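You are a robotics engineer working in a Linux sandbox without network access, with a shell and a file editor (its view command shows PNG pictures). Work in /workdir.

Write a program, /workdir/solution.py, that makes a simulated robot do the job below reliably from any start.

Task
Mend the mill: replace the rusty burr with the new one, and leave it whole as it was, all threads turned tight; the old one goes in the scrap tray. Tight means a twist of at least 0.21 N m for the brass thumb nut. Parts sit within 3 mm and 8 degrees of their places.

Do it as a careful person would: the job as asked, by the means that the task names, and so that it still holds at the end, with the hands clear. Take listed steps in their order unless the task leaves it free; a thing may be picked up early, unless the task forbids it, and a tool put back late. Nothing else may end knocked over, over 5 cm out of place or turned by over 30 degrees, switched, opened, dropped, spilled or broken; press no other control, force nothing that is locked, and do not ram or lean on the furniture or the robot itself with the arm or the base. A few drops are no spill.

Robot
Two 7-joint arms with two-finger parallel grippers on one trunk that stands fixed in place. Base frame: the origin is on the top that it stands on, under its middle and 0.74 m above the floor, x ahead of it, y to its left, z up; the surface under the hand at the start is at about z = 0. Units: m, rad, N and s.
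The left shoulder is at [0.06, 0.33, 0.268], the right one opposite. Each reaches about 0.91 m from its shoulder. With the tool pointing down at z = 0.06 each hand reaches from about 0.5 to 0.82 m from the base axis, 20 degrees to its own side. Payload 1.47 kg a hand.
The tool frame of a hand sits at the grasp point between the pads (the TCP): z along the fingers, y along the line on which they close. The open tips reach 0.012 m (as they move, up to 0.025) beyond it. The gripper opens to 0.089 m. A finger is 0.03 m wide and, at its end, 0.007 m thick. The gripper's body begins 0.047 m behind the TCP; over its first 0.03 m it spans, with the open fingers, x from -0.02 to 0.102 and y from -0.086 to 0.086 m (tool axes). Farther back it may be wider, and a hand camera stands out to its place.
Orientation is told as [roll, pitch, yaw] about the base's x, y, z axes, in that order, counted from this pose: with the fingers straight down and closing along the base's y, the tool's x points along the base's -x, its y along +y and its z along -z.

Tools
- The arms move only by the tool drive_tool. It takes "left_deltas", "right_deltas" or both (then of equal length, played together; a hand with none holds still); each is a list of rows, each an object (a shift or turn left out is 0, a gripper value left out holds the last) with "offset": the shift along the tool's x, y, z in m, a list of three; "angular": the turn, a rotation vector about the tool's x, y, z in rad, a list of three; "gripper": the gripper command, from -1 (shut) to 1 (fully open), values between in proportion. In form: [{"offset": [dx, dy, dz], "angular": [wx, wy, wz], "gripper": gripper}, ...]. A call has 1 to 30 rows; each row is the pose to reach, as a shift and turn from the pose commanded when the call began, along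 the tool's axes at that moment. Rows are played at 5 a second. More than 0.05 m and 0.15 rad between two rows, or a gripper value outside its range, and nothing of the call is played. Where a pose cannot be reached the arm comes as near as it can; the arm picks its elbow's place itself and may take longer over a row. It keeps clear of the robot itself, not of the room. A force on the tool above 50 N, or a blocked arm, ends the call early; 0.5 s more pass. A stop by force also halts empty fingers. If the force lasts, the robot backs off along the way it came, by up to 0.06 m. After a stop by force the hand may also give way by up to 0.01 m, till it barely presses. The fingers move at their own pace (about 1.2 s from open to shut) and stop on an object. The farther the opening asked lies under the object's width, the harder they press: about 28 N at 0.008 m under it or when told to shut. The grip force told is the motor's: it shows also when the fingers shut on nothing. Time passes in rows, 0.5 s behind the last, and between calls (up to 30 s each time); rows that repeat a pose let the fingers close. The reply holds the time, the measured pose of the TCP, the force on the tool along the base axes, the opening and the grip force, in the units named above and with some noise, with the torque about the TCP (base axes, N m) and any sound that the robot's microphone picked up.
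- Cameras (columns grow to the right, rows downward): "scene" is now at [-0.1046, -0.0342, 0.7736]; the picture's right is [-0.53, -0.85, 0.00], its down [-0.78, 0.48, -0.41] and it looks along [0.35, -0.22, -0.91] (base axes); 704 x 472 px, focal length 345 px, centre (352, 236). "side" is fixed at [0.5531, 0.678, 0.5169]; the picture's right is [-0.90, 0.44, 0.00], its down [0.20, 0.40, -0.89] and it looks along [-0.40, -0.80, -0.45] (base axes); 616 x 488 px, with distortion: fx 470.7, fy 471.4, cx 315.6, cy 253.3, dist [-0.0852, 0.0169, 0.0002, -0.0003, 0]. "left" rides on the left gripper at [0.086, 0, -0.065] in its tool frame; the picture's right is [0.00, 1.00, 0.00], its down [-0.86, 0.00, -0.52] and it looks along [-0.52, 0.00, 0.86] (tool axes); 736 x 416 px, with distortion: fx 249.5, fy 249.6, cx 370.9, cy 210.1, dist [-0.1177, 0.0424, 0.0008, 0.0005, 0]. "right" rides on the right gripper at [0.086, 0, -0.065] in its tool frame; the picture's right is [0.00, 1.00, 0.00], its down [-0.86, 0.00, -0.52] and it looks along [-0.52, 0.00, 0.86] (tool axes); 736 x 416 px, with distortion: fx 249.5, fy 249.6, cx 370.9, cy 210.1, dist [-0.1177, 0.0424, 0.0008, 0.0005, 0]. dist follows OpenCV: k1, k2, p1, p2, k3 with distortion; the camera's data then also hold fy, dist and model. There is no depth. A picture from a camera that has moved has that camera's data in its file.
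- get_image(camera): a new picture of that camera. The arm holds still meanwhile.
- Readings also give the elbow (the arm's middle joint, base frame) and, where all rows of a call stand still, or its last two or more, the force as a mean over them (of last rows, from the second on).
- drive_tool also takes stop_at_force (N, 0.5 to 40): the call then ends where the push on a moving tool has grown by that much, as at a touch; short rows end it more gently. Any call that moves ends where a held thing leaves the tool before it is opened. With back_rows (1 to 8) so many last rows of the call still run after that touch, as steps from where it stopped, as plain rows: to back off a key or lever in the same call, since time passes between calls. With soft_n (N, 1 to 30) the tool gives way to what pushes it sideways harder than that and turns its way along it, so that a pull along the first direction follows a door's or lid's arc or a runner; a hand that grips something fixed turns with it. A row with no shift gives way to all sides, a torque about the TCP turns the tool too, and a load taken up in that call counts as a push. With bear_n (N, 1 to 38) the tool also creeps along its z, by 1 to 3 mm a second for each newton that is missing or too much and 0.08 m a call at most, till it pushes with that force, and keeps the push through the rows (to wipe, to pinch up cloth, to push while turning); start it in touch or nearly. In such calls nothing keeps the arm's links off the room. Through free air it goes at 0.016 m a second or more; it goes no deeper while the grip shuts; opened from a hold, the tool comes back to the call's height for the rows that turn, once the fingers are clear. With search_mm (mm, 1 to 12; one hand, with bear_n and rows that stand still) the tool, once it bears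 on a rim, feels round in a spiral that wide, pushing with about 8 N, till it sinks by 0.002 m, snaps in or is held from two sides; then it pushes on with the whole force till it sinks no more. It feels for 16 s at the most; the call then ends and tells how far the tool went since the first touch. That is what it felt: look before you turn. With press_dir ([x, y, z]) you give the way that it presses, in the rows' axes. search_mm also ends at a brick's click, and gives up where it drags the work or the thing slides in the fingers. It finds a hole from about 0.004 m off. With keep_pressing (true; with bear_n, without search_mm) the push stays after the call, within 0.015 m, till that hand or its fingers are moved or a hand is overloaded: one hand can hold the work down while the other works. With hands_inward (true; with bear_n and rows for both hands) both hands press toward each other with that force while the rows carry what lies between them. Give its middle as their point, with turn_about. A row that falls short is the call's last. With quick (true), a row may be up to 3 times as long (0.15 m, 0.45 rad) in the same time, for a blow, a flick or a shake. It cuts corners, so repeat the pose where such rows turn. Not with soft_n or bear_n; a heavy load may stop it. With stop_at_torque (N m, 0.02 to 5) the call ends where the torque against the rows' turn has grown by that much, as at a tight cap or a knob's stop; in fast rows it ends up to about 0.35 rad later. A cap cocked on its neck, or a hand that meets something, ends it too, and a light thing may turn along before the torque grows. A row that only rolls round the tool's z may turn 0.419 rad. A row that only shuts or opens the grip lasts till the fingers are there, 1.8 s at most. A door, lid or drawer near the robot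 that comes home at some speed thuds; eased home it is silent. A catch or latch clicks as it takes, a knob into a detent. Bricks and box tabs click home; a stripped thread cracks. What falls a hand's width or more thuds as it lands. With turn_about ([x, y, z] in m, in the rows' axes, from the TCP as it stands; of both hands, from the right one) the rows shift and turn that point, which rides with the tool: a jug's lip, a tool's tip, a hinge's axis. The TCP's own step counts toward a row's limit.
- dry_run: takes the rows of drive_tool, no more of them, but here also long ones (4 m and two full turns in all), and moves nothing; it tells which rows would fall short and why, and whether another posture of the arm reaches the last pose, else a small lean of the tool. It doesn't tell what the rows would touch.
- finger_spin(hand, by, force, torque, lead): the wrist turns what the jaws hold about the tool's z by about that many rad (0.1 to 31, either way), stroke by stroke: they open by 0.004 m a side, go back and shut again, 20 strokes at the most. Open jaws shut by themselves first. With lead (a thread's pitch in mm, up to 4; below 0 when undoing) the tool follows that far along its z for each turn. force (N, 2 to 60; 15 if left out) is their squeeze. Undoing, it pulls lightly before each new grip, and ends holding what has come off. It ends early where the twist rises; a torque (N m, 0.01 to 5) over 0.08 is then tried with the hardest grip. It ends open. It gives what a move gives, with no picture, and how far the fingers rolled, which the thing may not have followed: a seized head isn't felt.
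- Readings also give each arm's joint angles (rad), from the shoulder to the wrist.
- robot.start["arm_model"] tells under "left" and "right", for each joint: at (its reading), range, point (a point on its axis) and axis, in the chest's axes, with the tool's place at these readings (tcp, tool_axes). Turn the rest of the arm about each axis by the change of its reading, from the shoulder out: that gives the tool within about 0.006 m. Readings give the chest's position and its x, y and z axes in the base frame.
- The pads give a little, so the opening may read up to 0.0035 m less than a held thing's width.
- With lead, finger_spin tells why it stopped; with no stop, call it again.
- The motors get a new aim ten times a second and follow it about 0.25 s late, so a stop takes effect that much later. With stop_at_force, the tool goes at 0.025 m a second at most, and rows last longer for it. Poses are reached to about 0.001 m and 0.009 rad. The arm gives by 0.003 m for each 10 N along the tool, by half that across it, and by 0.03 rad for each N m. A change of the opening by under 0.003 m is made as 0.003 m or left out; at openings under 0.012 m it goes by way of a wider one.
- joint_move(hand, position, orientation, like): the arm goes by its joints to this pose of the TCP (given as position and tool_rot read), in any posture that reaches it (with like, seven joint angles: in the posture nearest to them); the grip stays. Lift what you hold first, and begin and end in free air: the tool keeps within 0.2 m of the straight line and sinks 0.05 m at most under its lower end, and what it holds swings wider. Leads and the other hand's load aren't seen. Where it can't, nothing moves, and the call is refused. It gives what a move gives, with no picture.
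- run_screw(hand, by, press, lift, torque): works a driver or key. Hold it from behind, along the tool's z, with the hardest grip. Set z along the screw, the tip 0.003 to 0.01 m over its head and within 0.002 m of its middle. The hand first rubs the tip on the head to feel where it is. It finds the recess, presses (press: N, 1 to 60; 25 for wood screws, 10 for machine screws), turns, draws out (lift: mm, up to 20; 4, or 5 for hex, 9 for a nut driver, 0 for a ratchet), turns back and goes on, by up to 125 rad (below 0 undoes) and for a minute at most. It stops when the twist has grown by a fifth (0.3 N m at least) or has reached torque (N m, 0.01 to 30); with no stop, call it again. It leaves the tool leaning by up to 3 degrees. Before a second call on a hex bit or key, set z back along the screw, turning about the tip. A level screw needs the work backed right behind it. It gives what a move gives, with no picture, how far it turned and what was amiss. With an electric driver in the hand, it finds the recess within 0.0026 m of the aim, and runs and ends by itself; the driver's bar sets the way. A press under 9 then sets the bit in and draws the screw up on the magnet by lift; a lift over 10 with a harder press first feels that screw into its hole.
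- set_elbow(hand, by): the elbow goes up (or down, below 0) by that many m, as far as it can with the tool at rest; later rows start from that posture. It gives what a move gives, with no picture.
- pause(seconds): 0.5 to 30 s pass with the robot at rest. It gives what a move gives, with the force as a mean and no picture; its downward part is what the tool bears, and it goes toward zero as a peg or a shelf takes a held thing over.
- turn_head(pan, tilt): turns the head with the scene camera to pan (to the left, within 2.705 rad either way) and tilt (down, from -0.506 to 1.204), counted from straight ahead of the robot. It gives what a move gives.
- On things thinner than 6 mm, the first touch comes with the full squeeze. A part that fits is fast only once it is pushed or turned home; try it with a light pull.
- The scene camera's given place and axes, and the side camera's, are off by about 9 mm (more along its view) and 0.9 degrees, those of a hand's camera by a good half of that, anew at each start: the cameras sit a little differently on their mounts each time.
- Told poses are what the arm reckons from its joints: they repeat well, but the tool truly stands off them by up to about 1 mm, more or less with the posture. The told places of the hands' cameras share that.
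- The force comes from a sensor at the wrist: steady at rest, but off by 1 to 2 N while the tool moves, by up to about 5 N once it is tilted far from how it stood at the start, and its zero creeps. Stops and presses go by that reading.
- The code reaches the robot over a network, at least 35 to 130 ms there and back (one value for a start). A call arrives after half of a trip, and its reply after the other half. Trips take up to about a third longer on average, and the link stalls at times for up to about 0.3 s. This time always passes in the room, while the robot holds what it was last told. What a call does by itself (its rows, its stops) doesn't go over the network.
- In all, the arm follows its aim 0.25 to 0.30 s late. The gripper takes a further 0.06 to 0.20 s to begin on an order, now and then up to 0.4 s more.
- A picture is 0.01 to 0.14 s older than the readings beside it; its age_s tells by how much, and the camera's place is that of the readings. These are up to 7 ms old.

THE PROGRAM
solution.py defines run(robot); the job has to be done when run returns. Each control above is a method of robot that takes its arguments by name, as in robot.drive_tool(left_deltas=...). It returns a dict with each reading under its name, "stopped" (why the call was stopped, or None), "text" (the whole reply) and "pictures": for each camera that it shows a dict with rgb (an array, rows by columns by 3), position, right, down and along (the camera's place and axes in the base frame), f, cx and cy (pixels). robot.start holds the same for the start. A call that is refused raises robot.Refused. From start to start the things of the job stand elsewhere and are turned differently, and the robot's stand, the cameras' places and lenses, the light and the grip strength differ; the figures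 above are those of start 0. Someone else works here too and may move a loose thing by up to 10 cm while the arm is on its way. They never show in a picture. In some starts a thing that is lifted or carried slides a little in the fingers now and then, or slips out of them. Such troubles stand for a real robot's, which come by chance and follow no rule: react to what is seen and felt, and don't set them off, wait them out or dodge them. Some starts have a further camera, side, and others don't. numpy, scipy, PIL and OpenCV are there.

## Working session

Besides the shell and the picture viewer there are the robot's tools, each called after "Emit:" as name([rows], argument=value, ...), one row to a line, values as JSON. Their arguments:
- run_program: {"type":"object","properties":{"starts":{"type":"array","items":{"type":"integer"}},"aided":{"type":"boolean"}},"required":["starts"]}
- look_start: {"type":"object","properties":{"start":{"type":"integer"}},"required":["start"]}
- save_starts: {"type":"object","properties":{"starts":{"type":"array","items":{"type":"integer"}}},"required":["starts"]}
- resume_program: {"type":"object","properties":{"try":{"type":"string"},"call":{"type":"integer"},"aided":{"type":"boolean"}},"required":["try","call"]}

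Start 0 reads:
clock: 0.0
left_position: [0.3881, -0.0519, 0.3042]
left_tool_rot: [0.0, 0.0, 0.0]
left_force: [0.0, 0.2, -0.2]
left_torque: [-0.02, 0.0, -0.01]
left_width: 0.0888
left_gripper_force: 0.1
left_joint angles: [0.773, 0.082, 0.093, 1.726, -0.009, 1.333, -2.276]
left_elbow: [0.1111, 0.273, 0.5561]
right_position: [0.3773, -0.5238, 0.3965]
right_tool_rot: [0.0, 0.0, -0.002]
right_force: [-0.1, 0.0, -0.1]
right_torque: [0.0, -0.01, 0.0]
right_width: 0.0888
right_gripper_force: 0.0
right_joint angles: [-1.079, -0.37, 0.408, 1.89, 0.145, 1.593, 2.45]
right_elbow: [0.0488, -0.2659, 0.5591]
chest position: [-0.0, -0.0002, 0.2679]
chest axes: [[1.0, -0.0002, 0.0], [0.0002, 1.0, 0.0], [0.0, 0.0, 1.0]]
head pan, tilt: [-0.553, 1.147]
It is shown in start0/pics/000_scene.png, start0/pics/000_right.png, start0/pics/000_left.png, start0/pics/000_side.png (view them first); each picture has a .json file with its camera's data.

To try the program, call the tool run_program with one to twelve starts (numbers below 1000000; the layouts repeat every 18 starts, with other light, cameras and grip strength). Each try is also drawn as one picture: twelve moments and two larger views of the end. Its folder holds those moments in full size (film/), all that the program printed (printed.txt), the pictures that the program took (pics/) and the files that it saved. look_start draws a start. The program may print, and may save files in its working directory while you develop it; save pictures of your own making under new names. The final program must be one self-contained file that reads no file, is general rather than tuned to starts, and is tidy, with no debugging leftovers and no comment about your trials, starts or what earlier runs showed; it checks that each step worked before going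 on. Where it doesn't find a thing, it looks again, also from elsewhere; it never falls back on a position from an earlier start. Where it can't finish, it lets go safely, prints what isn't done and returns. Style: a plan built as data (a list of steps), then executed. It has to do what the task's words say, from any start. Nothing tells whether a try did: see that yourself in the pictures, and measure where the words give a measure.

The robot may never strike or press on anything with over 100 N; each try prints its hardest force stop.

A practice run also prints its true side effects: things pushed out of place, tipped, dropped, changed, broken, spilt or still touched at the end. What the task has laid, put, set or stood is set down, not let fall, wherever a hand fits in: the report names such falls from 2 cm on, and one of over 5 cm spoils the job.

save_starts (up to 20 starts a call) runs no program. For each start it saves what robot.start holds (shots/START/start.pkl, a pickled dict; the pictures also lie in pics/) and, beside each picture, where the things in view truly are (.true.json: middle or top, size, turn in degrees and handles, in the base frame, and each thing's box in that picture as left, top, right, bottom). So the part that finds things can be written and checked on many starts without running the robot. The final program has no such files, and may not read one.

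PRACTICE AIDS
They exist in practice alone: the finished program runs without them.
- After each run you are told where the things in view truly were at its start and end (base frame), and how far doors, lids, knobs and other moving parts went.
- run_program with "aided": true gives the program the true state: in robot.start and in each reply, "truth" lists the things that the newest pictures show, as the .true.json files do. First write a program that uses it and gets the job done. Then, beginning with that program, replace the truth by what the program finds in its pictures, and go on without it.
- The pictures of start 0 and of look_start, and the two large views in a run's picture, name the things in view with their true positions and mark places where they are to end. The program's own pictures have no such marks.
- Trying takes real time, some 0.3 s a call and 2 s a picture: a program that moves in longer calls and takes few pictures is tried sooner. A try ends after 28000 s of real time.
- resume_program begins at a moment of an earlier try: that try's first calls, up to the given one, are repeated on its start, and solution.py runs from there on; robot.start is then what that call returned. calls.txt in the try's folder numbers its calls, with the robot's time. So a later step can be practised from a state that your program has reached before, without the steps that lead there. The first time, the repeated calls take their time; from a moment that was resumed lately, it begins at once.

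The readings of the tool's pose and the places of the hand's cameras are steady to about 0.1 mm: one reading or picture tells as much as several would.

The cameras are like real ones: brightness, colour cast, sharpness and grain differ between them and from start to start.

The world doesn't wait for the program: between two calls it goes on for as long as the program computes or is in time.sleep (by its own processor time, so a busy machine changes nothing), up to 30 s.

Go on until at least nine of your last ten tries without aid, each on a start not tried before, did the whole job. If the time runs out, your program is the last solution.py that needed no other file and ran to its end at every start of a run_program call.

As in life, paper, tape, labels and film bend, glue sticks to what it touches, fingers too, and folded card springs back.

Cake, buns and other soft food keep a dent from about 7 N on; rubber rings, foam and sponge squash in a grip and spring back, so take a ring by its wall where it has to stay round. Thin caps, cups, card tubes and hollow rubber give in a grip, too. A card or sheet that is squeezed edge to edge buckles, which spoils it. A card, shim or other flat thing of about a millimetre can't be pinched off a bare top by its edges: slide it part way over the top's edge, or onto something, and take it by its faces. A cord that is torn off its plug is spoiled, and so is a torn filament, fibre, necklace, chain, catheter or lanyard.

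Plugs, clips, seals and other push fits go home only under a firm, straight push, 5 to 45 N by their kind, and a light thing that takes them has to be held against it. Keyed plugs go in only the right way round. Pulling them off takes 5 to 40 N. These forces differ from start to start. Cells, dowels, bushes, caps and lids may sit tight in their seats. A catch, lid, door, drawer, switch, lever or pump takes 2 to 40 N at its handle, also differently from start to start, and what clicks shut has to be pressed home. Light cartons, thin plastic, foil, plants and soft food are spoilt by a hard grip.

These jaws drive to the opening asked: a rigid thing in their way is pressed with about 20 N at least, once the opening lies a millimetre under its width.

```bash
cd /workdir; ls -laR . | head -50; cat start0/pics/*.json; nproc; free -g
```

```text
.:
total 16
drwxr-xr-x  4 agent agent 4096 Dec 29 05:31 .
drwxr-xr-x 22 root  root  4096 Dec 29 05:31 ..
drwxr-xr-x  2 agent agent 4096 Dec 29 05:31 pics
drwxr-xr-x  3 agent agent 4096 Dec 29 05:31 start0

./pics:
total 8
drwxr-xr-x 2 agent agent 4096 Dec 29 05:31 .
drwxr-xr-x 4 agent agent 4096 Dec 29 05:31 ..

./start0:
total 12
drwxr-xr-x 3 agent agent 4096 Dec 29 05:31 .
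drwxr-xr-x 4 agent agent 4096 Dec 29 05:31 ..
drwxr-xr-x 2 agent agent 4096 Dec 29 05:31 pics

./start0/pics:
total 1628
drwxr-xr-x 2 agent agent   4096 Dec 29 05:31 .
drwxr-xr-x 3 agent agent   4096 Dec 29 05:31 ..
-rw-r--r-- 1 agent agent    272 Jan  1  1970 000_left.json
-rw-r--r-- 1 agent agent 349883 Jan  1  1970 000_left.png
-rw-r--r-- 1 agent agent    275 Jan  1  1970 000_right.json
-rw-r--r-- 1 agent agent 369744 Jan  1  1970 000_right.png
-rw-r--r-- 1 agent agent    200 Jan  1  1970 000_scene.json
-rw-r--r-- 1 agent agent 487654 Jan  1  1970 000_scene.png
-rw-r--r-- 1 agent agent    271 Jan  1  1970 000_side.json
-rw-r--r-- 1 agent agent 424347 Jan  1  1970 000_side.png
{"position": [0.3028, -0.0502, 0.3688], "right": [0.0027, 1.0, -0.0012], "down": [0.856, -0.0017, 0.517], "along": [0.517, -0.0024, -0.856], "f": 249.5, "cx": 370.9, "cy": 210.1, "fy": 249.6, "dist": [-0.1177, 0.0424, 0.0008, 0.0005, 0], "model": "radial", "age_s": 0.019}{"position": [0.2915, -0.5242, 0.4613], "right": [0.0034, 1.0, -0.001], "down": [0.8558, -0.0024, 0.5172], "along": [0.5172, -0.0027, -0.8558], "f": 249.5, "cx": 370.9, "cy": 210.1, "fy": 249.6, "dist": [-0.1177, 0.0424, 0.0008, 0.0005, 0], "model": "radial", "age_s": 0.023}{"position": [-0.1046, -0.0342, 0.7736], "right": [-0.5251, -0.8511, 0.0], "down": [-0.7755, 0.4784, -0.412], "along": [0.3506, -0.2163, -0.9112], "f": 345.1, "cx": 352.0, "cy": 236.0, "age_s": 0.019}{"position": [0.5531, 0.678, 0.5169], "right": [-0.897, 0.442, 0.0], "down": [0.198, 0.4018, -0.8941], "along": [-0.3952, -0.802, -0.448], "f": 470.7, "cx": 315.6, "cy": 253.3, "fy": 471.4, "dist": [-0.0852, 0.0169, 0.0002, -0.0003, 0], "model": "radial", "age_s": 0.063}2
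               total        used        free      shared  buff/cache   available
Mem:               3           0           3           0           0           3
Swap:              0           0           0
```

View /workdir/start0/pics/000_scene.png

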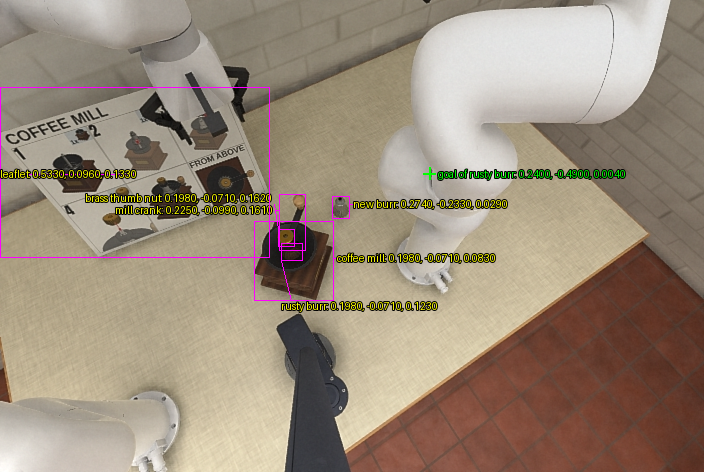

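View /workdir/start0/pics/000_right.png

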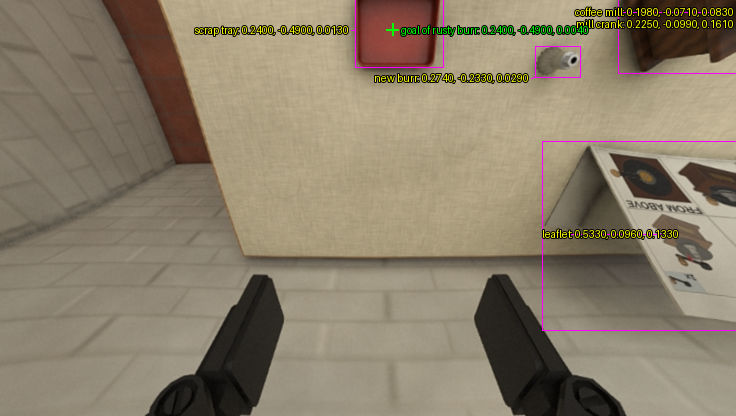

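View /workdir/start0/pics/000_left.png

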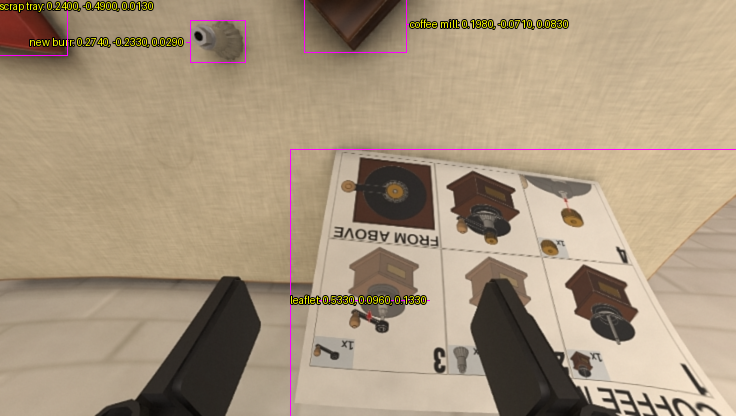

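View /workdir/start0/pics/000_side.png

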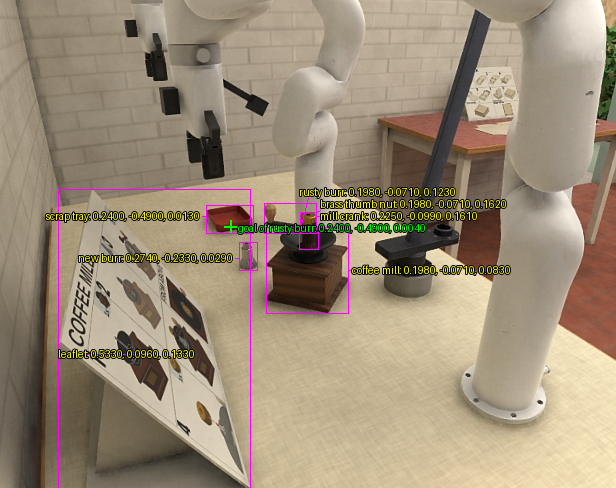

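Emit:
save_starts(starts=[0,1,2,3,4,5,6,7,8,9,10,11,12,13,14,15,16,17])

```text
shots/0: start.pkl, pics/000_scene.true.json, pics/000_right.true.json, pics/000_left.true.json, pics/000_side.true.json
shots/1: start.pkl, pics/000_scene.true.json, pics/000_right.true.json, pics/000_left.true.json, pics/000_side.true.json
shots/2: start.pkl, pics/000_scene.true.json, pics/000_right.true.json, pics/000_left.true.json, pics/000_side.true.json
shots/3: start.pkl, pics/000_scene.true.json, pics/000_right.true.json, pics/000_left.true.json, pics/000_side.true.json
shots/4: start.pkl, pics/000_scene.true.json, pics/000_right.true.json, pics/000_left.true.json, pics/000_side.true.json
shots/5: start.pkl, pics/000_scene.true.json, pics/000_right.true.json, pics/000_left.true.json, pics/000_side.true.json
shots/6: start.pkl, pics/000_scene.true.json, pics/000_right.true.json, pics/000_left.true.json, pics/000_side.true.json
shots/7: start.pkl, pics/000_scene.true.json, pics/000_right.true.json, pics/000_left.true.json, pics/000_side.true.json
shots/8: start.pkl, pics/000_scene.true.json, pics/000_right.true.json, pics/000_left.true.json, pics/000_side.true.json
shots/9: start.pkl, pics/000_scene.true.json, pics/000_right.true.json, pics/000_left.true.json, pics/000_side.true.json
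shots/10: start.pkl, pics/000_scene.true.json, pics/000_right.true.json, pics/000_left.true.json, pics/000_side.true.json
shots/11: start.pkl, pics/000_scene.true.json, pics/000_right.true.json, pics/000_left.true.json, pics/000_side.true.json
shots/12: start.pkl, pics/000_scene.true.json, pics/000_right.true.json, pics/000_left.true.json, pics/000_side.true.json
shots/13: start.pkl, pics/000_scene.true.json, pics/000_right.true.json, pics/000_left.true.json, pics/000_side.true.json
shots/14: start.pkl, pics/000_scene.true.json, pics/000_right.true.json, pics/000_left.true.json, pics/000_side.true.json
shots/15: start.pkl, pics/000_scene.true.json, pics/000_right.true.json, pics/000_left.true.json, pics/000_side.true.json
shots/16: start.pkl, pics/000_scene.true.json, pics/000_right.true.json, pics/000_left.true.json, pics/000_side.true.json
shots/17: start.pkl, pics/000_scene.true.json, pics/000_right.true.json, pics/000_left.true.json, pics/000_side.true.json
```

```bash
cd /workdir; ls shots/0 shots/0/pics; cat shots/0/pics/000_scene.true.json; echo; python3 -c "
import pickle,numpy as np
s=pickle.load(open('shots/0/start.pkl','rb'))
for k,v in s.items():
    if k=='pictures':
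        for c,p in v.items(): print(c,{a:(b if a!='rgb' else b.shape) for a,b in p.items()})
    else: print(k,repr(v))
"; python3 --version; pip list 2>/dev/null
```

```text
shots/0:
pics
start.pkl

shots/0/pics:
000_left.json
000_left.png
000_left.true.json
000_right.json
000_right.png
000_right.true.json
000_scene.json
000_scene.png
000_scene.true.json
000_side.json
000_side.png
000_side.true.json
{"time_s": 0.0, "things": [{"name": "coffee mill", "centre": [0.198, -0.071, 0.083], "size": [0.132, 0.132, 0.165], "yaw": -47.0, "tilt": 0, "foot_top_z": [0.0, 0.165], "box": [254, 221, 333, 300]}, {"name": "new burr", "centre": [0.274, -0.233, 0.029], "size": [0.042, 0.042, 0.057], "yaw": -103.0, "tilt": 0, "foot_top_z": [0.0, 0.057], "box": [332, 196, 349, 218]}, {"name": "mill crank", "centre": [0.225, -0.099, 0.161], "size": [0.106, 0.033, 0.042], "yaw": -47.0, "tilt": 0, "foot_top_z": [0.14, 0.182], "box": [279, 194, 305, 250]}, {"name": "brass thumb nut", "centre": [0.198, -0.071, 0.162], "size": [0.03, 0.03, 0.017], "yaw": -47.0, "tilt": 0, "foot_top_z": [0.154, 0.171], "box": [278, 229, 294, 246]}, {"name": "rusty burr", "centre": [0.198, -0.071, 0.123], "size": [0.042, 0.042, 0.057], "yaw": -47.0, "tilt": 0, "foot_top_z": [0.094, 0.151], "box": [281, 243, 302, 260]}, {"name": "scrap", "top": [0.24, -0.49, 0.004], "size": [0.114, 0.094], "yaw": -90.0}, {"name": "leaflet", "centre": [0.533, 0.096, 0.133], "size": [0.42, 0.193, 0.265], "yaw": -97.0, "tilt": 0, "foot_top_z": [0.0, 0.265], "box": [0, 87, 269, 257]}, {"name": "scrap tray", "centre": [0.24, -0.49, 0.013], "size": [0.12, 0.1, 0.025], "yaw": -90.0, "tilt": 0, "foot_top_z": [0.0, 0.025]}]}
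stopped None
text 'clock: 0.0\nleft_position: [0.3881, -0.0519, 0.3042]\nleft_tool_rot: [0.0, 0.0, 0.0]\nleft_force: [0.0, 0.2, -0.2]\nleft_torque: [-0.02, 0.0, -0.01]\nleft_width: 0.0888\nleft_gripper_force: 0.1\nleft_joint angles: [0.773, 0.082, 0.093, 1.726, -0.009, 1.333, -2.276]\nleft_elbow: [0.1111, 0.273, 0.5561]\nright_position: [0.3773, -0.5238, 0.3965]\nright_tool_rot: [0.0, 0.0, -0.002]\nright_force: [-0.1, 0.0, -0.1]\nright_torque: [0.0, -0.01, 0.0]\nright_width: 0.0888\nright_gripper_force: 0.0\nright_joint angles: [-1.079, -0.37, 0.408, 1.89, 0.145, 1.593, 2.45]\nright_elbow: [0.0488, -0.2659, 0.5591]\nchest position: [-0.0, -0.0002, 0.2679]\nchest axes: [[1.0, -0.0002, 0.0], [0.0002, 1.0, 0.0], [0.0, 0.0, 1.0]]\nhead pan, tilt: [-0.553, 1.147]'
clock 0.0
left_position [0.3881, -0.0519, 0.3042]
left_tool_rot [0.0, 0.0, 0.0]
left_force [0.0, 0.2, -0.2]
left_torque [-0.02, 0.0, -0.01]
left_width 0.0888
left_gripper_force 0.1
left_joint angles [0.773, 0.082, 0.093, 1.726, -0.009, 1.333, -2.276]
left_elbow [0.1111, 0.273, 0.5561]
right_position [0.3773, -0.5238, 0.3965]
right_tool_rot [0.0, 0.0, -0.002]
right_force [-0.1, 0.0, -0.1]
right_torque [0.0, -0.01, 0.0]
right_width 0.0888
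right_gripper_force 0.0
right_joint angles [-1.079, -0.37, 0.408, 1.89, 0.145, 1.593, 2.45]
right_elbow [0.0488, -0.2659, 0.5591]
chest position [-0.0, -0.0002, 0.2679]
chest axes [[1.0, -0.0002, 0.0], [0.0002, 1.0, 0.0], [0.0, 0.0, 1.0]]
head pan, tilt [-0.553, 1.147]
scene {'position': array([-0.1046, -0.0342,  0.7736]), 'right': array([-0.5251, -0.8511,  0.    ]), 'down': array([-0.7755,  0.4784, -0.412 ]), 'along': array([ 0.3506, -0.2163, -0.9112]), 'f': 345.1, 'cx': 352.0, 'cy': 236.0, 'age_s': 0.019, 'rgb': (472, 704, 3)}
right {'position': array([ 0.2915, -0.5242,  0.4613]), 'right': array([ 0.0034,  1.    , -0.001 ]), 'down': array([ 0.8558, -0.0024,  0.5172]), 'along': array([ 0.5172, -0.0027, -0.8558]), 'f': 249.5, 'cx': 370.9, 'cy': 210.1, 'fy': 249.6, 'dist': array([-0.1177,  0.0424,  0.0008,  0.0005,  0.    ]), 'model': 'radial', 'age_s': 0.023, 'rgb': (416, 736, 3)}
left {'position': array([ 0.3028, -0.0502,  0.3688]), 'right': array([ 0.0027,  1.    , -0.0012]), 'down': array([ 0.856 , -0.0017,  0.517 ]), 'along': array([ 0.517 , -0.0024, -0.856 ]), 'f': 249.5, 'cx': 370.9, 'cy': 210.1, 'fy': 249.6, 'dist': array([-0.1177,  0.0424,  0.0008,  0.0005,  0.    ]), 'model': 'radial', 'age_s': 0.019, 'rgb': (416, 736, 3)}
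side {'position': array([0.5531, 0.678 , 0.5169]), 'right': array([-0.897,  0.442,  0.   ]), 'down': array([ 0.198 ,  0.4018, -0.8941]), 'along': array([-0.3952, -0.802 , -0.448 ]), 'f': 470.7, 'cx': 315.6, 'cy': 253.3, 'fy': 471.4, 'dist': array([-0.0852,  0.0169,  0.0002, -0.0003,  0.    ]), 'model': 'radial', 'age_s': 0.063, 'rgb': (488, 616, 3)}
arm_model {'left': {'at': [0.77231, 0.08238, 0.0932, 1.72543, -0.0082, 1.33396, -2.27504], 'range': [[-3.05433, 3.05433], [-2.02458, 2.05949], [-3.05433, 3.05433], [-0.05236, 3.15905], [-3.05433, 3.05433], [-1.65806, 3.10669], [-3.05433, 3.05433]], 'point': [[0.06, 0.33, 0.0], [0.06, 0.33, 0.0], [0.0773, 0.3132, 0.292], [0.1112, 0.2733, 0.2877], [0.3388, 0.006, 0.2828], [0.3388, 0.006, 0.2828], [0.388, -0.0519, 0.1858]], 'axis': [[0.0, 0.0, -1.0], [0.6978, 0.7163, 0.0], [-0.0589, 0.0574, -0.9966], [0.7612, 0.6484, -0.0077], [-0.629, 0.7412, 0.2344], [0.7625, 0.647, 0.0003], [-0.0003, 0.0, 1.0]], 'slides': [False, False, False, False, False, False, False], 'tcp': [0.3881, -0.0519, 0.036], 'tool_axes': [[-1.0, 0.0006, -0.0003], [0.0006, 1.0, 0.0], [0.0003, 0.0, -1.0]]}, 'right': {'at': [-1.07914, -0.37053, 0.40806, 1.89002, 0.14469, 1.59349, 2.45009], 'range': [[-3.05433, 3.05433], [-2.02458, 2.05949], [-3.05433, 3.05433], [-0.05236, 3.15905], [-3.05433, 3.05433], [-1.65806, 3.10669], [-3.05433, 3.05433]], 'point': [[0.06, -0.33, 0.0], [0.06, -0.33, 0.0], [0.0099, -0.2365, 0.2732], [0.0495, -0.2662, 0.2906], [0.3187, -0.4752, 0.3752], [0.3187, -0.4752, 0.3752], [0.3772, -0.5238, 0.2782]], 'axis': [[0.0, 0.0, 1.0], [0.8816, 0.472, 0.0], [-0.1709, 0.3192, 0.9321], [0.6346, 0.7593, -0.1437], [0.7692, -0.6386, 0.0231], [0.6387, 0.7694, 0.0004], [0.0005, 0.0001, -1.0]], 'slides': [False, False, False, False, False, False, False], 'tcp':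 [0.3773, -0.5237, 0.1284], 'tool_axes': [[-1.0, 0.0013, -0.0005], [0.0013, 1.0, 0.0001], [0.0005, 0.0001, -1.0]]}}
Python 3.13.15
```

```bash
cd /workdir; python3 -c "
import pickle,json,glob,numpy as np
for i in range(18):
    s=pickle.load(open(f'shots/{i}/start.pkl','rb'))
    T={}
    for f in glob.glob(f'shots/{i}/pics/*.true.json'):
        d=json.load(open(f))
        if isinstance(d,dict): d=d.get('things',d)
        for t in d: T[t['name']]=t
    print(i,list(s['pictures']),s['left_position'],s['right_position'],s['chest position'],s['head pan, tilt'])
    for n,t in T.items(): print('    ',{k:v for k,v in t.items() if k!='box'})
"
```

```text
0 ['scene', 'right', 'left', 'side'] [0.3881, -0.0519, 0.3042] [0.3773, -0.5238, 0.3965] [-0.0, -0.0002, 0.2679] [-0.553, 1.147]
     {'name': 'coffee mill', 'centre': [0.198, -0.071, 0.083], 'size': [0.132, 0.132, 0.165], 'yaw': -47.0, 'tilt': 0, 'foot_top_z': [0.0, 0.165]}
     {'name': 'new burr', 'centre': [0.274, -0.233, 0.029], 'size': [0.042, 0.042, 0.057], 'yaw': -103.0, 'tilt': 0, 'foot_top_z': [0.0, 0.057]}
     {'name': 'mill crank', 'centre': [0.225, -0.099, 0.161], 'size': [0.106, 0.033, 0.042], 'yaw': -47.0, 'tilt': 0, 'foot_top_z': [0.14, 0.182]}
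     {'name': 'brass thumb nut', 'centre': [0.198, -0.071, 0.162], 'size': [0.03, 0.03, 0.017], 'yaw': -47.0, 'tilt': 0, 'foot_top_z': [0.154, 0.171]}
     {'name': 'rusty burr', 'centre': [0.198, -0.071, 0.123], 'size': [0.042, 0.042, 0.057], 'yaw': -47.0, 'tilt': 0, 'foot_top_z': [0.094, 0.151]}
     {'name': 'scrap', 'top': [0.24, -0.49, 0.004], 'size': [0.114, 0.094], 'yaw': -90.0}
     {'name': 'leaflet', 'centre': [0.533, 0.096, 0.133], 'size': [0.42, 0.193, 0.265], 'yaw': -97.0, 'tilt': 0, 'foot_top_z': [0.0, 0.265]}
     {'name': 'scrap tray', 'centre': [0.24, -0.49, 0.013], 'size': [0.12, 0.1, 0.025], 'yaw': -90.0, 'tilt': 0, 'foot_top_z': [0.0, 0.025]}Traceback (most recent call last):
  File "<string>", line 10, in <module>
    print(i,list(s['pictures']),s['left_position'],s['right_position'],s['chest position'],s['head pan, tilt'])
                                                                                           ~^^^^^^^^^^^^^^^^^^
KeyError: 'head pan, tilt'
```

```bash
cd /workdir; python3 -c "
import pickle,json,glob,numpy as np
for i in range(18):
    s=pickle.load(open(f'shots/{i}/start.pkl','rb'))
    T={}
    for f in glob.glob(f'shots/{i}/pics/*.true.json'):
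        d=json.load(open(f))
        if isinstance(d,dict): d=d.get('things',d)
        for t in d: T[t['name']]=t
    print(i,{k:(v['rgb'].shape[:2],v['f']) for k,v in s['pictures'].items()},s.get('left_position'),s.get('right_position'),s.get('chest position'),s.get('head pan, tilt'))
    for n,t in T.items(): 
        if n not in ('scrap',): print('    ',n,t.get('centre'),t['size'],t['yaw'],t.get('foot_top_z'))
"
```

```text
0 {'scene': ((472, 704), 345.1), 'right': ((416, 736), 249.5), 'left': ((416, 736), 249.5), 'side': ((488, 616), 470.7)} [0.3881, -0.0519, 0.3042] [0.3773, -0.5238, 0.3965] [-0.0, -0.0002, 0.2679] [-0.553, 1.147]
     coffee mill [0.198, -0.071, 0.083] [0.132, 0.132, 0.165] -47.0 [0.0, 0.165]
     new burr [0.274, -0.233, 0.029] [0.042, 0.042, 0.057] -103.0 [0.0, 0.057]
     mill crank [0.225, -0.099, 0.161] [0.106, 0.033, 0.042] -47.0 [0.14, 0.182]
     brass thumb nut [0.198, -0.071, 0.162] [0.03, 0.03, 0.017] -47.0 [0.154, 0.171]
     rusty burr [0.198, -0.071, 0.123] [0.042, 0.042, 0.057] -47.0 [0.094, 0.151]
     leaflet [0.533, 0.096, 0.133] [0.42, 0.193, 0.265] -97.0 [0.0, 0.265]
     scrap tray [0.24, -0.49, 0.013] [0.12, 0.1, 0.025] -90.0 [0.0, 0.025]
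1 {'scene': ((472, 704), 648.4), 'right': ((416, 736), 249.5), 'left': ((416, 736), 249.5), 'side': ((488, 616), 502.8)} [0.3731, 0.1187, 0.3392] [0.3458, -0.1841, 0.3419] [0.0001, -0.0002, 0.268] None
     coffee mill [0.293, 0.072, 0.083] [0.132, 0.132, 0.165] -88.0 [0.0, 0.165]
     new burr [0.421, -0.06, 0.029] [0.042, 0.042, 0.057] 48.0 [0.0, 0.057]
     mill crank [0.294, 0.033, 0.161] [0.106, 0.033, 0.042] -88.0 [0.14, 0.182]
     brass thumb nut [0.293, 0.072, 0.162] [0.03, 0.03, 0.017] -88.0 [0.154, 0.171]
     rusty burr [0.293, 0.072, 0.123] [0.042, 0.042, 0.057] -88.0 [0.094, 0.151]
     scrap tray [0.34, -0.24, 0.013] [0.12, 0.1, 0.025] -90.0 [0.0, 0.025]
     leaflet [0.525, 0.313, 0.133] [0.42, 0.193, 0.265] -92.0 [0.0, 0.265]
2 {'scene': ((472, 704), 323.8), 'right': ((416, 736), 249.5), 'left': ((416, 736), 249.5), 'side': ((488, 616), 594.1)} [0.3885, -0.0494, 0.3037] [0.3706, -0.474, 0.4078] [-0.0002, -0.0002, 0.2678] [-0.649, 0.824]
     coffee mill [0.383, -0.267, 0.083] [0.132, 0.132, 0.165] -77.0 [0.0, 0.165]
     new burr [0.249, -0.294, 0.029] [0.042, 0.042, 0.057] 53.0 [0.0, 0.057]
     mill crank [0.392, -0.305, 0.161] [0.106, 0.033, 0.042] -77.0 [0.14, 0.182]
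     brass thumb nut [0.383, -0.267, 0.162] [0.03, 0.03, 0.017] -77.0 [0.154, 0.171]
     rusty burr [0.383, -0.267, 0.123] [0.042, 0.042, 0.057] -77.0 [0.094, 0.151]
     leaflet [0.587, 0.058, 0.133] [0.42, 0.193, 0.265] -103.0 [0.0, 0.265]
     scrap tray [0.34, -0.49, 0.013] [0.12, 0.1, 0.025] -90.0 [0.0, 0.025]
3 {'scene': ((472, 704), 648.4), 'right': ((416, 736), 249.5), 'left': ((416, 736), 249.5), 'side': ((488, 616), 615.7)} [0.375, 0.1135, 0.3979] [0.3602, -0.1541, 0.3889] [-0.0, 0.0, 0.268] None
     coffee mill [0.188, 0.016, 0.083] [0.132, 0.132, 0.165] -92.0 [0.0, 0.165]
     new burr [0.308, -0.008, 0.029] [0.042, 0.042, 0.057] 117.0 [0.0, 0.057]
     mill crank [0.187, -0.023, 0.161] [0.106, 0.033, 0.042] -92.0 [0.14, 0.182]
     brass thumb nut [0.188, 0.016, 0.162] [0.03, 0.03, 0.017] -92.0 [0.154, 0.171]
     rusty burr [0.188, 0.016, 0.123] [0.042, 0.042, 0.057] -92.0 [0.094, 0.151]
     scrap tray [0.336, -0.176, 0.013] [0.12, 0.1, 0.025] -146.0 [0.0, 0.025]
4 {'scene': ((472, 704), 648.4), 'right': ((416, 736), 249.5), 'left': ((416, 736), 249.5), 'side': ((488, 616), 451.1)} [0.3902, -0.0262, 0.4209] [0.3834, -0.5139, 0.3395] [0.0001, -0.0, 0.268] None
     coffee mill [0.135, -0.149, 0.083] [0.132, 0.132, 0.165] -41.0 [0.0, 0.165]
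     new burr [0.364, -0.373, 0.029] [0.042, 0.042, 0.057] 16.0 [0.0, 0.057]
     mill crank [0.165, -0.174, 0.161] [0.106, 0.033, 0.042] -41.0 [0.14, 0.182]
     brass thumb nut [0.135, -0.149, 0.162] [0.03, 0.03, 0.017] -41.0 [0.154, 0.171]
     rusty burr [0.135, -0.149, 0.123] [0.042, 0.042, 0.057] -41.0 [0.094, 0.151]
     scrap tray [0.309, -0.474, 0.013] [0.12, 0.1, 0.025] 175.0 [0.0, 0.025]
     leaflet [0.531, 0.166, 0.133] [0.42, 0.193, 0.265] -99.0 [0.0, 0.265]
5 {'scene': ((472, 704), 648.4), 'right': ((416, 736), 249.5), 'left': ((416, 736), 249.5), 'side': ((488, 616), 510.9)} [0.3192, -0.035, 0.3728] [0.4249, -0.5106, 0.3895] [0.0, -0.0002, 0.268] None
     coffee mill [0.313, -0.21, 0.083] [0.132, 0.132, 0.165] -142.0 [0.0, 0.165]
     new burr [0.257, -0.413, 0.029] [0.042, 0.042, 0.057] 84.0 [0.0, 0.057]
     mill crank [0.283, -0.234, 0.161] [0.106, 0.033, 0.042] -142.0 [0.14, 0.182]
     brass thumb nut [0.313, -0.21, 0.162] [0.03, 0.03, 0.017] -142.0 [0.154, 0.171]
     rusty burr [0.313, -0.21, 0.123] [0.042, 0.042, 0.057] -142.0 [0.094, 0.151]
     leaflet [0.583, -0.025, 0.133] [0.42, 0.193, 0.265] -83.0 [0.0, 0.265]
     scrap tray [0.29, -0.54, 0.013] [0.12, 0.1, 0.025] -90.0 [0.0, 0.025]
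6 {'scene': ((472, 704), 648.4), 'right': ((416, 736), 249.5), 'left': ((416, 736), 249.5), 'side': ((488, 616), 615.7)} [0.3892, -0.0405, 0.3374] [0.3454, -0.4608, 0.3577] [0.0001, -0.0001, 0.268] None
     coffee mill [0.32, -0.196, 0.083] [0.132, 0.132, 0.165] -103.0 [0.0, 0.165]
     new burr [0.4, -0.402, 0.029] [0.042, 0.042, 0.057] -144.0 [0.0, 0.057]
     mill crank [0.311, -0.234, 0.161] [0.106, 0.033, 0.042] -103.0 [0.14, 0.182]
     brass thumb nut [0.32, -0.196, 0.162] [0.03, 0.03, 0.017] -103.0 [0.154, 0.171]
     rusty burr [0.32, -0.196, 0.123] [0.042, 0.042, 0.057] -103.0 [0.094, 0.151]
     leaflet [0.598, 0.012, 0.133] [0.42, 0.193, 0.265] -85.0 [0.0, 0.265]
     scrap tray [0.263, -0.446, 0.013] [0.12, 0.1, 0.025] 125.0 [0.0, 0.025]
7 {'scene': ((472, 704), 485.7), 'right': ((416, 736), 249.5), 'left': ((416, 736), 249.5), 'side': ((488, 616), 589.1)} [0.3912, -0.0234, 0.3986] [0.3667, -0.4545, 0.4045] [0.0, 0.0001, 0.268] None
     coffee mill [0.309, -0.104, 0.083] [0.132, 0.132, 0.165] -75.0 [0.0, 0.165]
     new burr [0.368, -0.341, 0.029] [0.042, 0.042, 0.057] 75.0 [0.0, 0.057]
     mill crank [0.318, -0.141, 0.161] [0.106, 0.033, 0.042] -75.0 [0.14, 0.182]
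     brass thumb nut [0.309, -0.104, 0.162] [0.03, 0.03, 0.017] -75.0 [0.154, 0.171]
     rusty burr [0.309, -0.104, 0.123] [0.042, 0.042, 0.057] -75.0 [0.094, 0.151]
     scrap tray [0.34, -0.49, 0.013] [0.12, 0.1, 0.025] -90.0 [0.0, 0.025]
     leaflet [0.588, 0.157, 0.133] [0.42, 0.193, 0.265] -104.0 [0.0, 0.265]
8 {'scene': ((472, 704), 648.4), 'right': ((416, 736), 249.5), 'left': ((416, 736), 249.5), 'side': ((488, 616), 454.0)} [0.3915, -0.0114, 0.422] [0.3724, -0.5217, 0.3745] [-0.0, 0.0001, 0.268] None
     coffee mill [0.118, -0.13, 0.083] [0.132, 0.132, 0.165] -100.0 [0.0, 0.165]
     new burr [0.25, -0.256, 0.029] [0.042, 0.042, 0.057] 115.0 [0.0, 0.057]
     mill crank [0.111, -0.168, 0.161] [0.106, 0.033, 0.042] -100.0 [0.14, 0.182]
     brass thumb nut [0.118, -0.13, 0.162] [0.03, 0.03, 0.017] -100.0 [0.154, 0.171]
     rusty burr [0.118, -0.13, 0.123] [0.042, 0.042, 0.057] -100.0 [0.094, 0.151]
     scrap tray [0.24, -0.39, 0.013] [0.12, 0.1, 0.025] -90.0 [0.0, 0.025]
9 {'scene': ((472, 704), 648.4), 'right': ((416, 736), 249.5), 'left': ((416, 736), 249.5), 'side': ((488, 616), 507.1)} [0.317, -0.0498, 0.4124] [0.3396, -0.4334, 0.3952] [0.0001, -0.0002, 0.268] None
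     coffee mill [0.219, -0.236, 0.083] [0.132, 0.132, 0.165] -61.0 [0.0, 0.165]
     new burr [0.184, -0.436, 0.029] [0.042, 0.042, 0.057] 61.0 [0.0, 0.057]
     mill crank [0.238, -0.27, 0.161] [0.106, 0.033, 0.042] -61.0 [0.14, 0.182]
     brass thumb nut [0.219, -0.236, 0.162] [0.03, 0.03, 0.017] -61.0 [0.154, 0.171]
     rusty burr [0.219, -0.236, 0.123] [0.042, 0.042, 0.057] -61.0 [0.094, 0.151]
     scrap tray [0.33, -0.442, 0.013] [0.12, 0.1, 0.025] 84.0 [0.0, 0.025]
     leaflet [0.487, 0.097, 0.133] [0.42, 0.193, 0.265] -78.0 [0.0, 0.265]
10 {'scene': ((472, 704), 583.9), 'right': ((416, 736), 249.5), 'left': ((416, 736), 249.5), 'side': ((488, 616), 521.0)} [0.3861, -0.0672, 0.3423] [0.3699, -0.5228, 0.3333] [-0.0, 0.0001, 0.268] None
     coffee mill [0.22, -0.151, 0.083] [0.132, 0.132, 0.165] -85.0 [0.0, 0.165]
     new burr [0.297, -0.397, 0.029] [0.042, 0.042, 0.057] -163.0 [0.0, 0.057]
     mill crank [0.224, -0.19, 0.161] [0.106, 0.033, 0.042] -85.0 [0.14, 0.182]
     brass thumb nut [0.22, -0.151, 0.162] [0.03, 0.03, 0.017] -85.0 [0.154, 0.171]
     rusty burr [0.22, -0.151, 0.123] [0.042, 0.042, 0.057] -85.0 [0.094, 0.151]
     scrap tray [0.396, -0.268, 0.013] [0.12, 0.1, 0.025] 124.0 [0.0, 0.025]
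     leaflet [0.618, 0.123, 0.133] [0.42, 0.193, 0.265] -110.0 [0.0, 0.265]
11 {'scene': ((472, 704), 648.4), 'right': ((416, 736), 249.5), 'left': ((416, 736), 249.5), 'side': ((488, 616), 547.3)} [0.3675, 0.137, 0.3574] [0.367, -0.1369, 0.3763] [0.0001, 0.0001, 0.268] None
     coffee mill [0.217, 0.079, 0.083] [0.132, 0.132, 0.165] -68.0 [0.0, 0.165]
     new burr [0.141, -0.188, 0.029] [0.042, 0.042, 0.057] -163.0 [0.0, 0.057]
     mill crank [0.232, 0.043, 0.161] [0.106, 0.033, 0.042] -68.0 [0.14, 0.182]
     brass thumb nut [0.217, 0.079, 0.162] [0.03, 0.03, 0.017] -68.0 [0.154, 0.171]
     rusty burr [0.217, 0.079, 0.123] [0.042, 0.042, 0.057] -68.0 [0.094, 0.151]
     scrap tray [0.352, -0.096, 0.013] [0.12, 0.1, 0.025] 99.0 [0.0, 0.025]
     leaflet [0.565, 0.382, 0.133] [0.42, 0.193, 0.265] -104.0 [0.0, 0.265]
12 {'scene': ((472, 704), 648.4), 'right': ((416, 736), 249.5), 'left': ((416, 736), 249.5), 'side': ((488, 616), 580.6)} [0.3399, 0.1942, 0.4144] [0.3845, -0.0742, 0.4172] [-0.0001, 0.0001, 0.2679] None
     coffee mill [0.251, 0.067, 0.083] [0.132, 0.132, 0.165] -48.0 [0.0, 0.165]
     new burr [0.387, 0.093, 0.029] [0.042, 0.042, 0.057] -99.0 [0.0, 0.057]
     mill crank [0.277, 0.038, 0.161] [0.106, 0.033, 0.042] -48.0 [0.14, 0.182]
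     brass thumb nut [0.251, 0.067, 0.162] [0.03, 0.03, 0.017] -48.0 [0.154, 0.171]
     rusty burr [0.251, 0.067, 0.123] [0.042, 0.042, 0.057] -48.0 [0.094, 0.151]
     scrap tray [0.34, -0.14, 0.013] [0.12, 0.1, 0.025] -90.0 [0.0, 0.025]
13 {'scene': ((472, 704), 338.4), 'right': ((416, 736), 249.5), 'left': ((416, 736), 249.5), 'side': ((488, 616), 497.5)} [0.4621, -0.0203, 0.3625] [0.3318, -0.4554, 0.3703] [0.0, -0.0, 0.2681] [-0.463, 1.11]
     coffee mill [0.214, -0.029, 0.083] [0.132, 0.132, 0.165] -98.0 [0.0, 0.165]
     new burr [0.171, -0.249, 0.029] [0.042, 0.042, 0.057] -81.0 [0.0, 0.057]
     mill crank [0.208, -0.068, 0.161] [0.106, 0.033, 0.042] -98.0 [0.14, 0.182]
     brass thumb nut [0.214, -0.029, 0.162] [0.03, 0.03, 0.017] -98.0 [0.154, 0.171]
     rusty burr [0.214, -0.029, 0.123] [0.042, 0.042, 0.057] -98.0 [0.094, 0.151]
     leaflet [0.479, 0.213, 0.133] [0.42, 0.193, 0.265] -90.0 [0.0, 0.265]
     scrap tray [0.24, -0.49, 0.013] [0.12, 0.1, 0.025] -90.0 [0.0, 0.025]
14 {'scene': ((472, 704), 277.2), 'right': ((416, 736), 249.5), 'left': ((416, 736), 249.5), 'side': ((488, 616), 474.3)} [0.3909, -0.0143, 0.4116] [0.4422, -0.4965, 0.3823] [0.0002, -0.0001, 0.2681] [-0.497, 1.159]
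     coffee mill [0.213, -0.078, 0.083] [0.132, 0.132, 0.165] -72.0 [0.0, 0.165]
     new burr [0.086, -0.193, 0.029] [0.042, 0.042, 0.057] 90.0 [0.0, 0.057]
     mill crank [0.225, -0.115, 0.161] [0.106, 0.033, 0.042] -72.0 [0.14, 0.182]
     brass thumb nut [0.213, -0.078, 0.162] [0.03, 0.03, 0.017] -72.0 [0.154, 0.171]
     rusty burr [0.213, -0.078, 0.123] [0.042, 0.042, 0.057] -72.0 [0.094, 0.151]
     leaflet [0.487, 0.189, 0.133] [0.42, 0.193, 0.265] -102.0 [0.0, 0.265]
15 {'scene': ((472, 704), 533.4), 'right': ((416, 736), 249.5), 'left': ((416, 736), 249.5), 'side': ((488, 616), 615.7)} [0.3449, 0.1852, 0.3906] [0.3704, -0.1262, 0.3522] [-0.0001, 0.0, 0.268] None
     coffee mill [0.229, 0.06, 0.083] [0.132, 0.132, 0.165] -105.0 [0.0, 0.165]
     new burr [0.394, 0.186, 0.029] [0.042, 0.042, 0.057] -110.0 [0.0, 0.057]
     mill crank [0.219, 0.023, 0.161] [0.106, 0.033, 0.042] -105.0 [0.14, 0.182]
     brass thumb nut [0.229, 0.06, 0.162] [0.03, 0.03, 0.017] -105.0 [0.154, 0.171]
     rusty burr [0.229, 0.06, 0.123] [0.042, 0.042, 0.057] -105.0 [0.094, 0.151]
     scrap tray [0.29, -0.19, 0.013] [0.12, 0.1, 0.025] -90.0 [0.0, 0.025]
16 {'scene': ((472, 704), 648.4), 'right': ((416, 736), 249.5), 'left': ((416, 736), 249.5), 'side': ((488, 616), 529.7)} [0.3194, -0.0234, 0.4274] [0.373, -0.5114, 0.4051] [-0.0, 0.0001, 0.2679] None
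     coffee mill [0.375, -0.208, 0.083] [0.132, 0.132, 0.165] -93.0 [0.0, 0.165]
     new burr [0.329, -0.336, 0.029] [0.042, 0.042, 0.057] -113.0 [0.0, 0.057]
     mill crank [0.373, -0.246, 0.161] [0.106, 0.033, 0.042] -93.0 [0.14, 0.182]
     brass thumb nut [0.375, -0.208, 0.162] [0.03, 0.03, 0.017] -93.0 [0.154, 0.171]
     rusty burr [0.375, -0.208, 0.123] [0.042, 0.042, 0.057] -93.0 [0.094, 0.151]
     scrap tray [0.29, -0.44, 0.013] [0.12, 0.1, 0.025] -90.0 [0.0, 0.025]
17 {'scene': ((472, 704), 648.4), 'right': ((416, 736), 249.5), 'left': ((416, 736), 249.5), 'side': ((488, 616), 604.0)} [0.3311, 0.2084, 0.3743] [0.3691, -0.1318, 0.4176] [0.0001, -0.0002, 0.2679] None
     coffee mill [0.22, 0.079, 0.083] [0.132, 0.132, 0.165] -45.0 [0.0, 0.165]
     new burr [0.413, 0.054, 0.029] [0.042, 0.042, 0.057] -11.0 [0.0, 0.057]
     mill crank [0.248, 0.052, 0.161] [0.106, 0.033, 0.042] -45.0 [0.14, 0.182]
     brass thumb nut [0.22, 0.079, 0.162] [0.03, 0.03, 0.017] -45.0 [0.154, 0.171]
     rusty burr [0.22, 0.079, 0.123] [0.042, 0.042, 0.057] -45.0 [0.094, 0.151]
     scrap tray [0.34, -0.14, 0.013] [0.12, 0.1, 0.025] -90.0 [0.0, 0.025]
     leaflet [0.507, 0.467, 0.133] [0.42, 0.193, 0.265] -107.0 [0.0, 0.265]
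```

```bash
cd /workdir; mkdir -p v; python3 -c "
import pickle,numpy as np,cv2
for g in range(3):
    rows=[]
    ims=[]
    for i in range(g*6,g*6+6):
        s=pickle.load(open(f'shots/{i}/start.pkl','rb'))
        im=s['pictures']['scene']['rgb'][:,:,::-1].copy()
        cv2.putText(im,str(i),(10,30),0,1,(0,255,255),2)
        ims.append(im)
    cv2.imwrite(f'v/scene{g}.png',np.vstack([np.hstack(ims[j*2:j*2+2]) for j in range(3)]))
for i in range(18):
    s=pickle.load(open(f'shots/{i}/start.pkl','rb'))
    p=s['pictures']['scene']; print(i,p['position'],p['along'],p.get('dist'))
"
```

```text
0 [-0.1046 -0.0342  0.7736] [ 0.3506 -0.2163 -0.9112] None
1 [-0.024   0.8001  0.6936] [ 0.4194 -0.6828 -0.5983] None
2 [-0.0898 -0.0533  0.7985] [ 0.5406 -0.4106 -0.7342] None
3 [-0.3742 -0.4371  0.699 ] [ 0.6913  0.5144 -0.5075] None
4 [-0.2358  0.7571  1.1573] [ 0.3779 -0.6185 -0.689 ] None
5 [-0.2312 -1.0557  1.0229] [ 0.445   0.5831 -0.6797] None
6 [-0.1296 -0.6657  0.848 ] [ 0.4479  0.443  -0.7766] None
7 [ 0.6029 -0.6457  0.964 ] [-0.2781  0.464  -0.841 ] None
8 [-0.4508  0.87    1.0442] [ 0.5117 -0.629  -0.5853] None
9 [-0.0865 -1.1526  0.9217] [ 0.2476  0.7609 -0.5998] None
10 [ 0.6497 -0.5623  1.0048] [-0.276   0.4846 -0.8301] None
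11 [-0.6202 -0.436   1.5944] [ 0.4831  0.2735 -0.8318] None
12 [-0.3091 -0.2587  0.8456] [ 0.6291  0.3886 -0.6732] None
13 [-0.099  -0.0304  0.7761] [ 0.3984 -0.1991 -0.8953] None
14 [-0.1037 -0.0305  0.7728] [ 0.3515 -0.1908 -0.9165] None
15 [-0.076  -0.4185  0.9128] [ 0.3262  0.5686 -0.7552] None
16 [-0.4243  0.9139  1.4477] [ 0.4599 -0.5384 -0.7062] None
17 [-0.7629 -0.3163  0.8894] [ 0.779   0.3405 -0.5264] None
```

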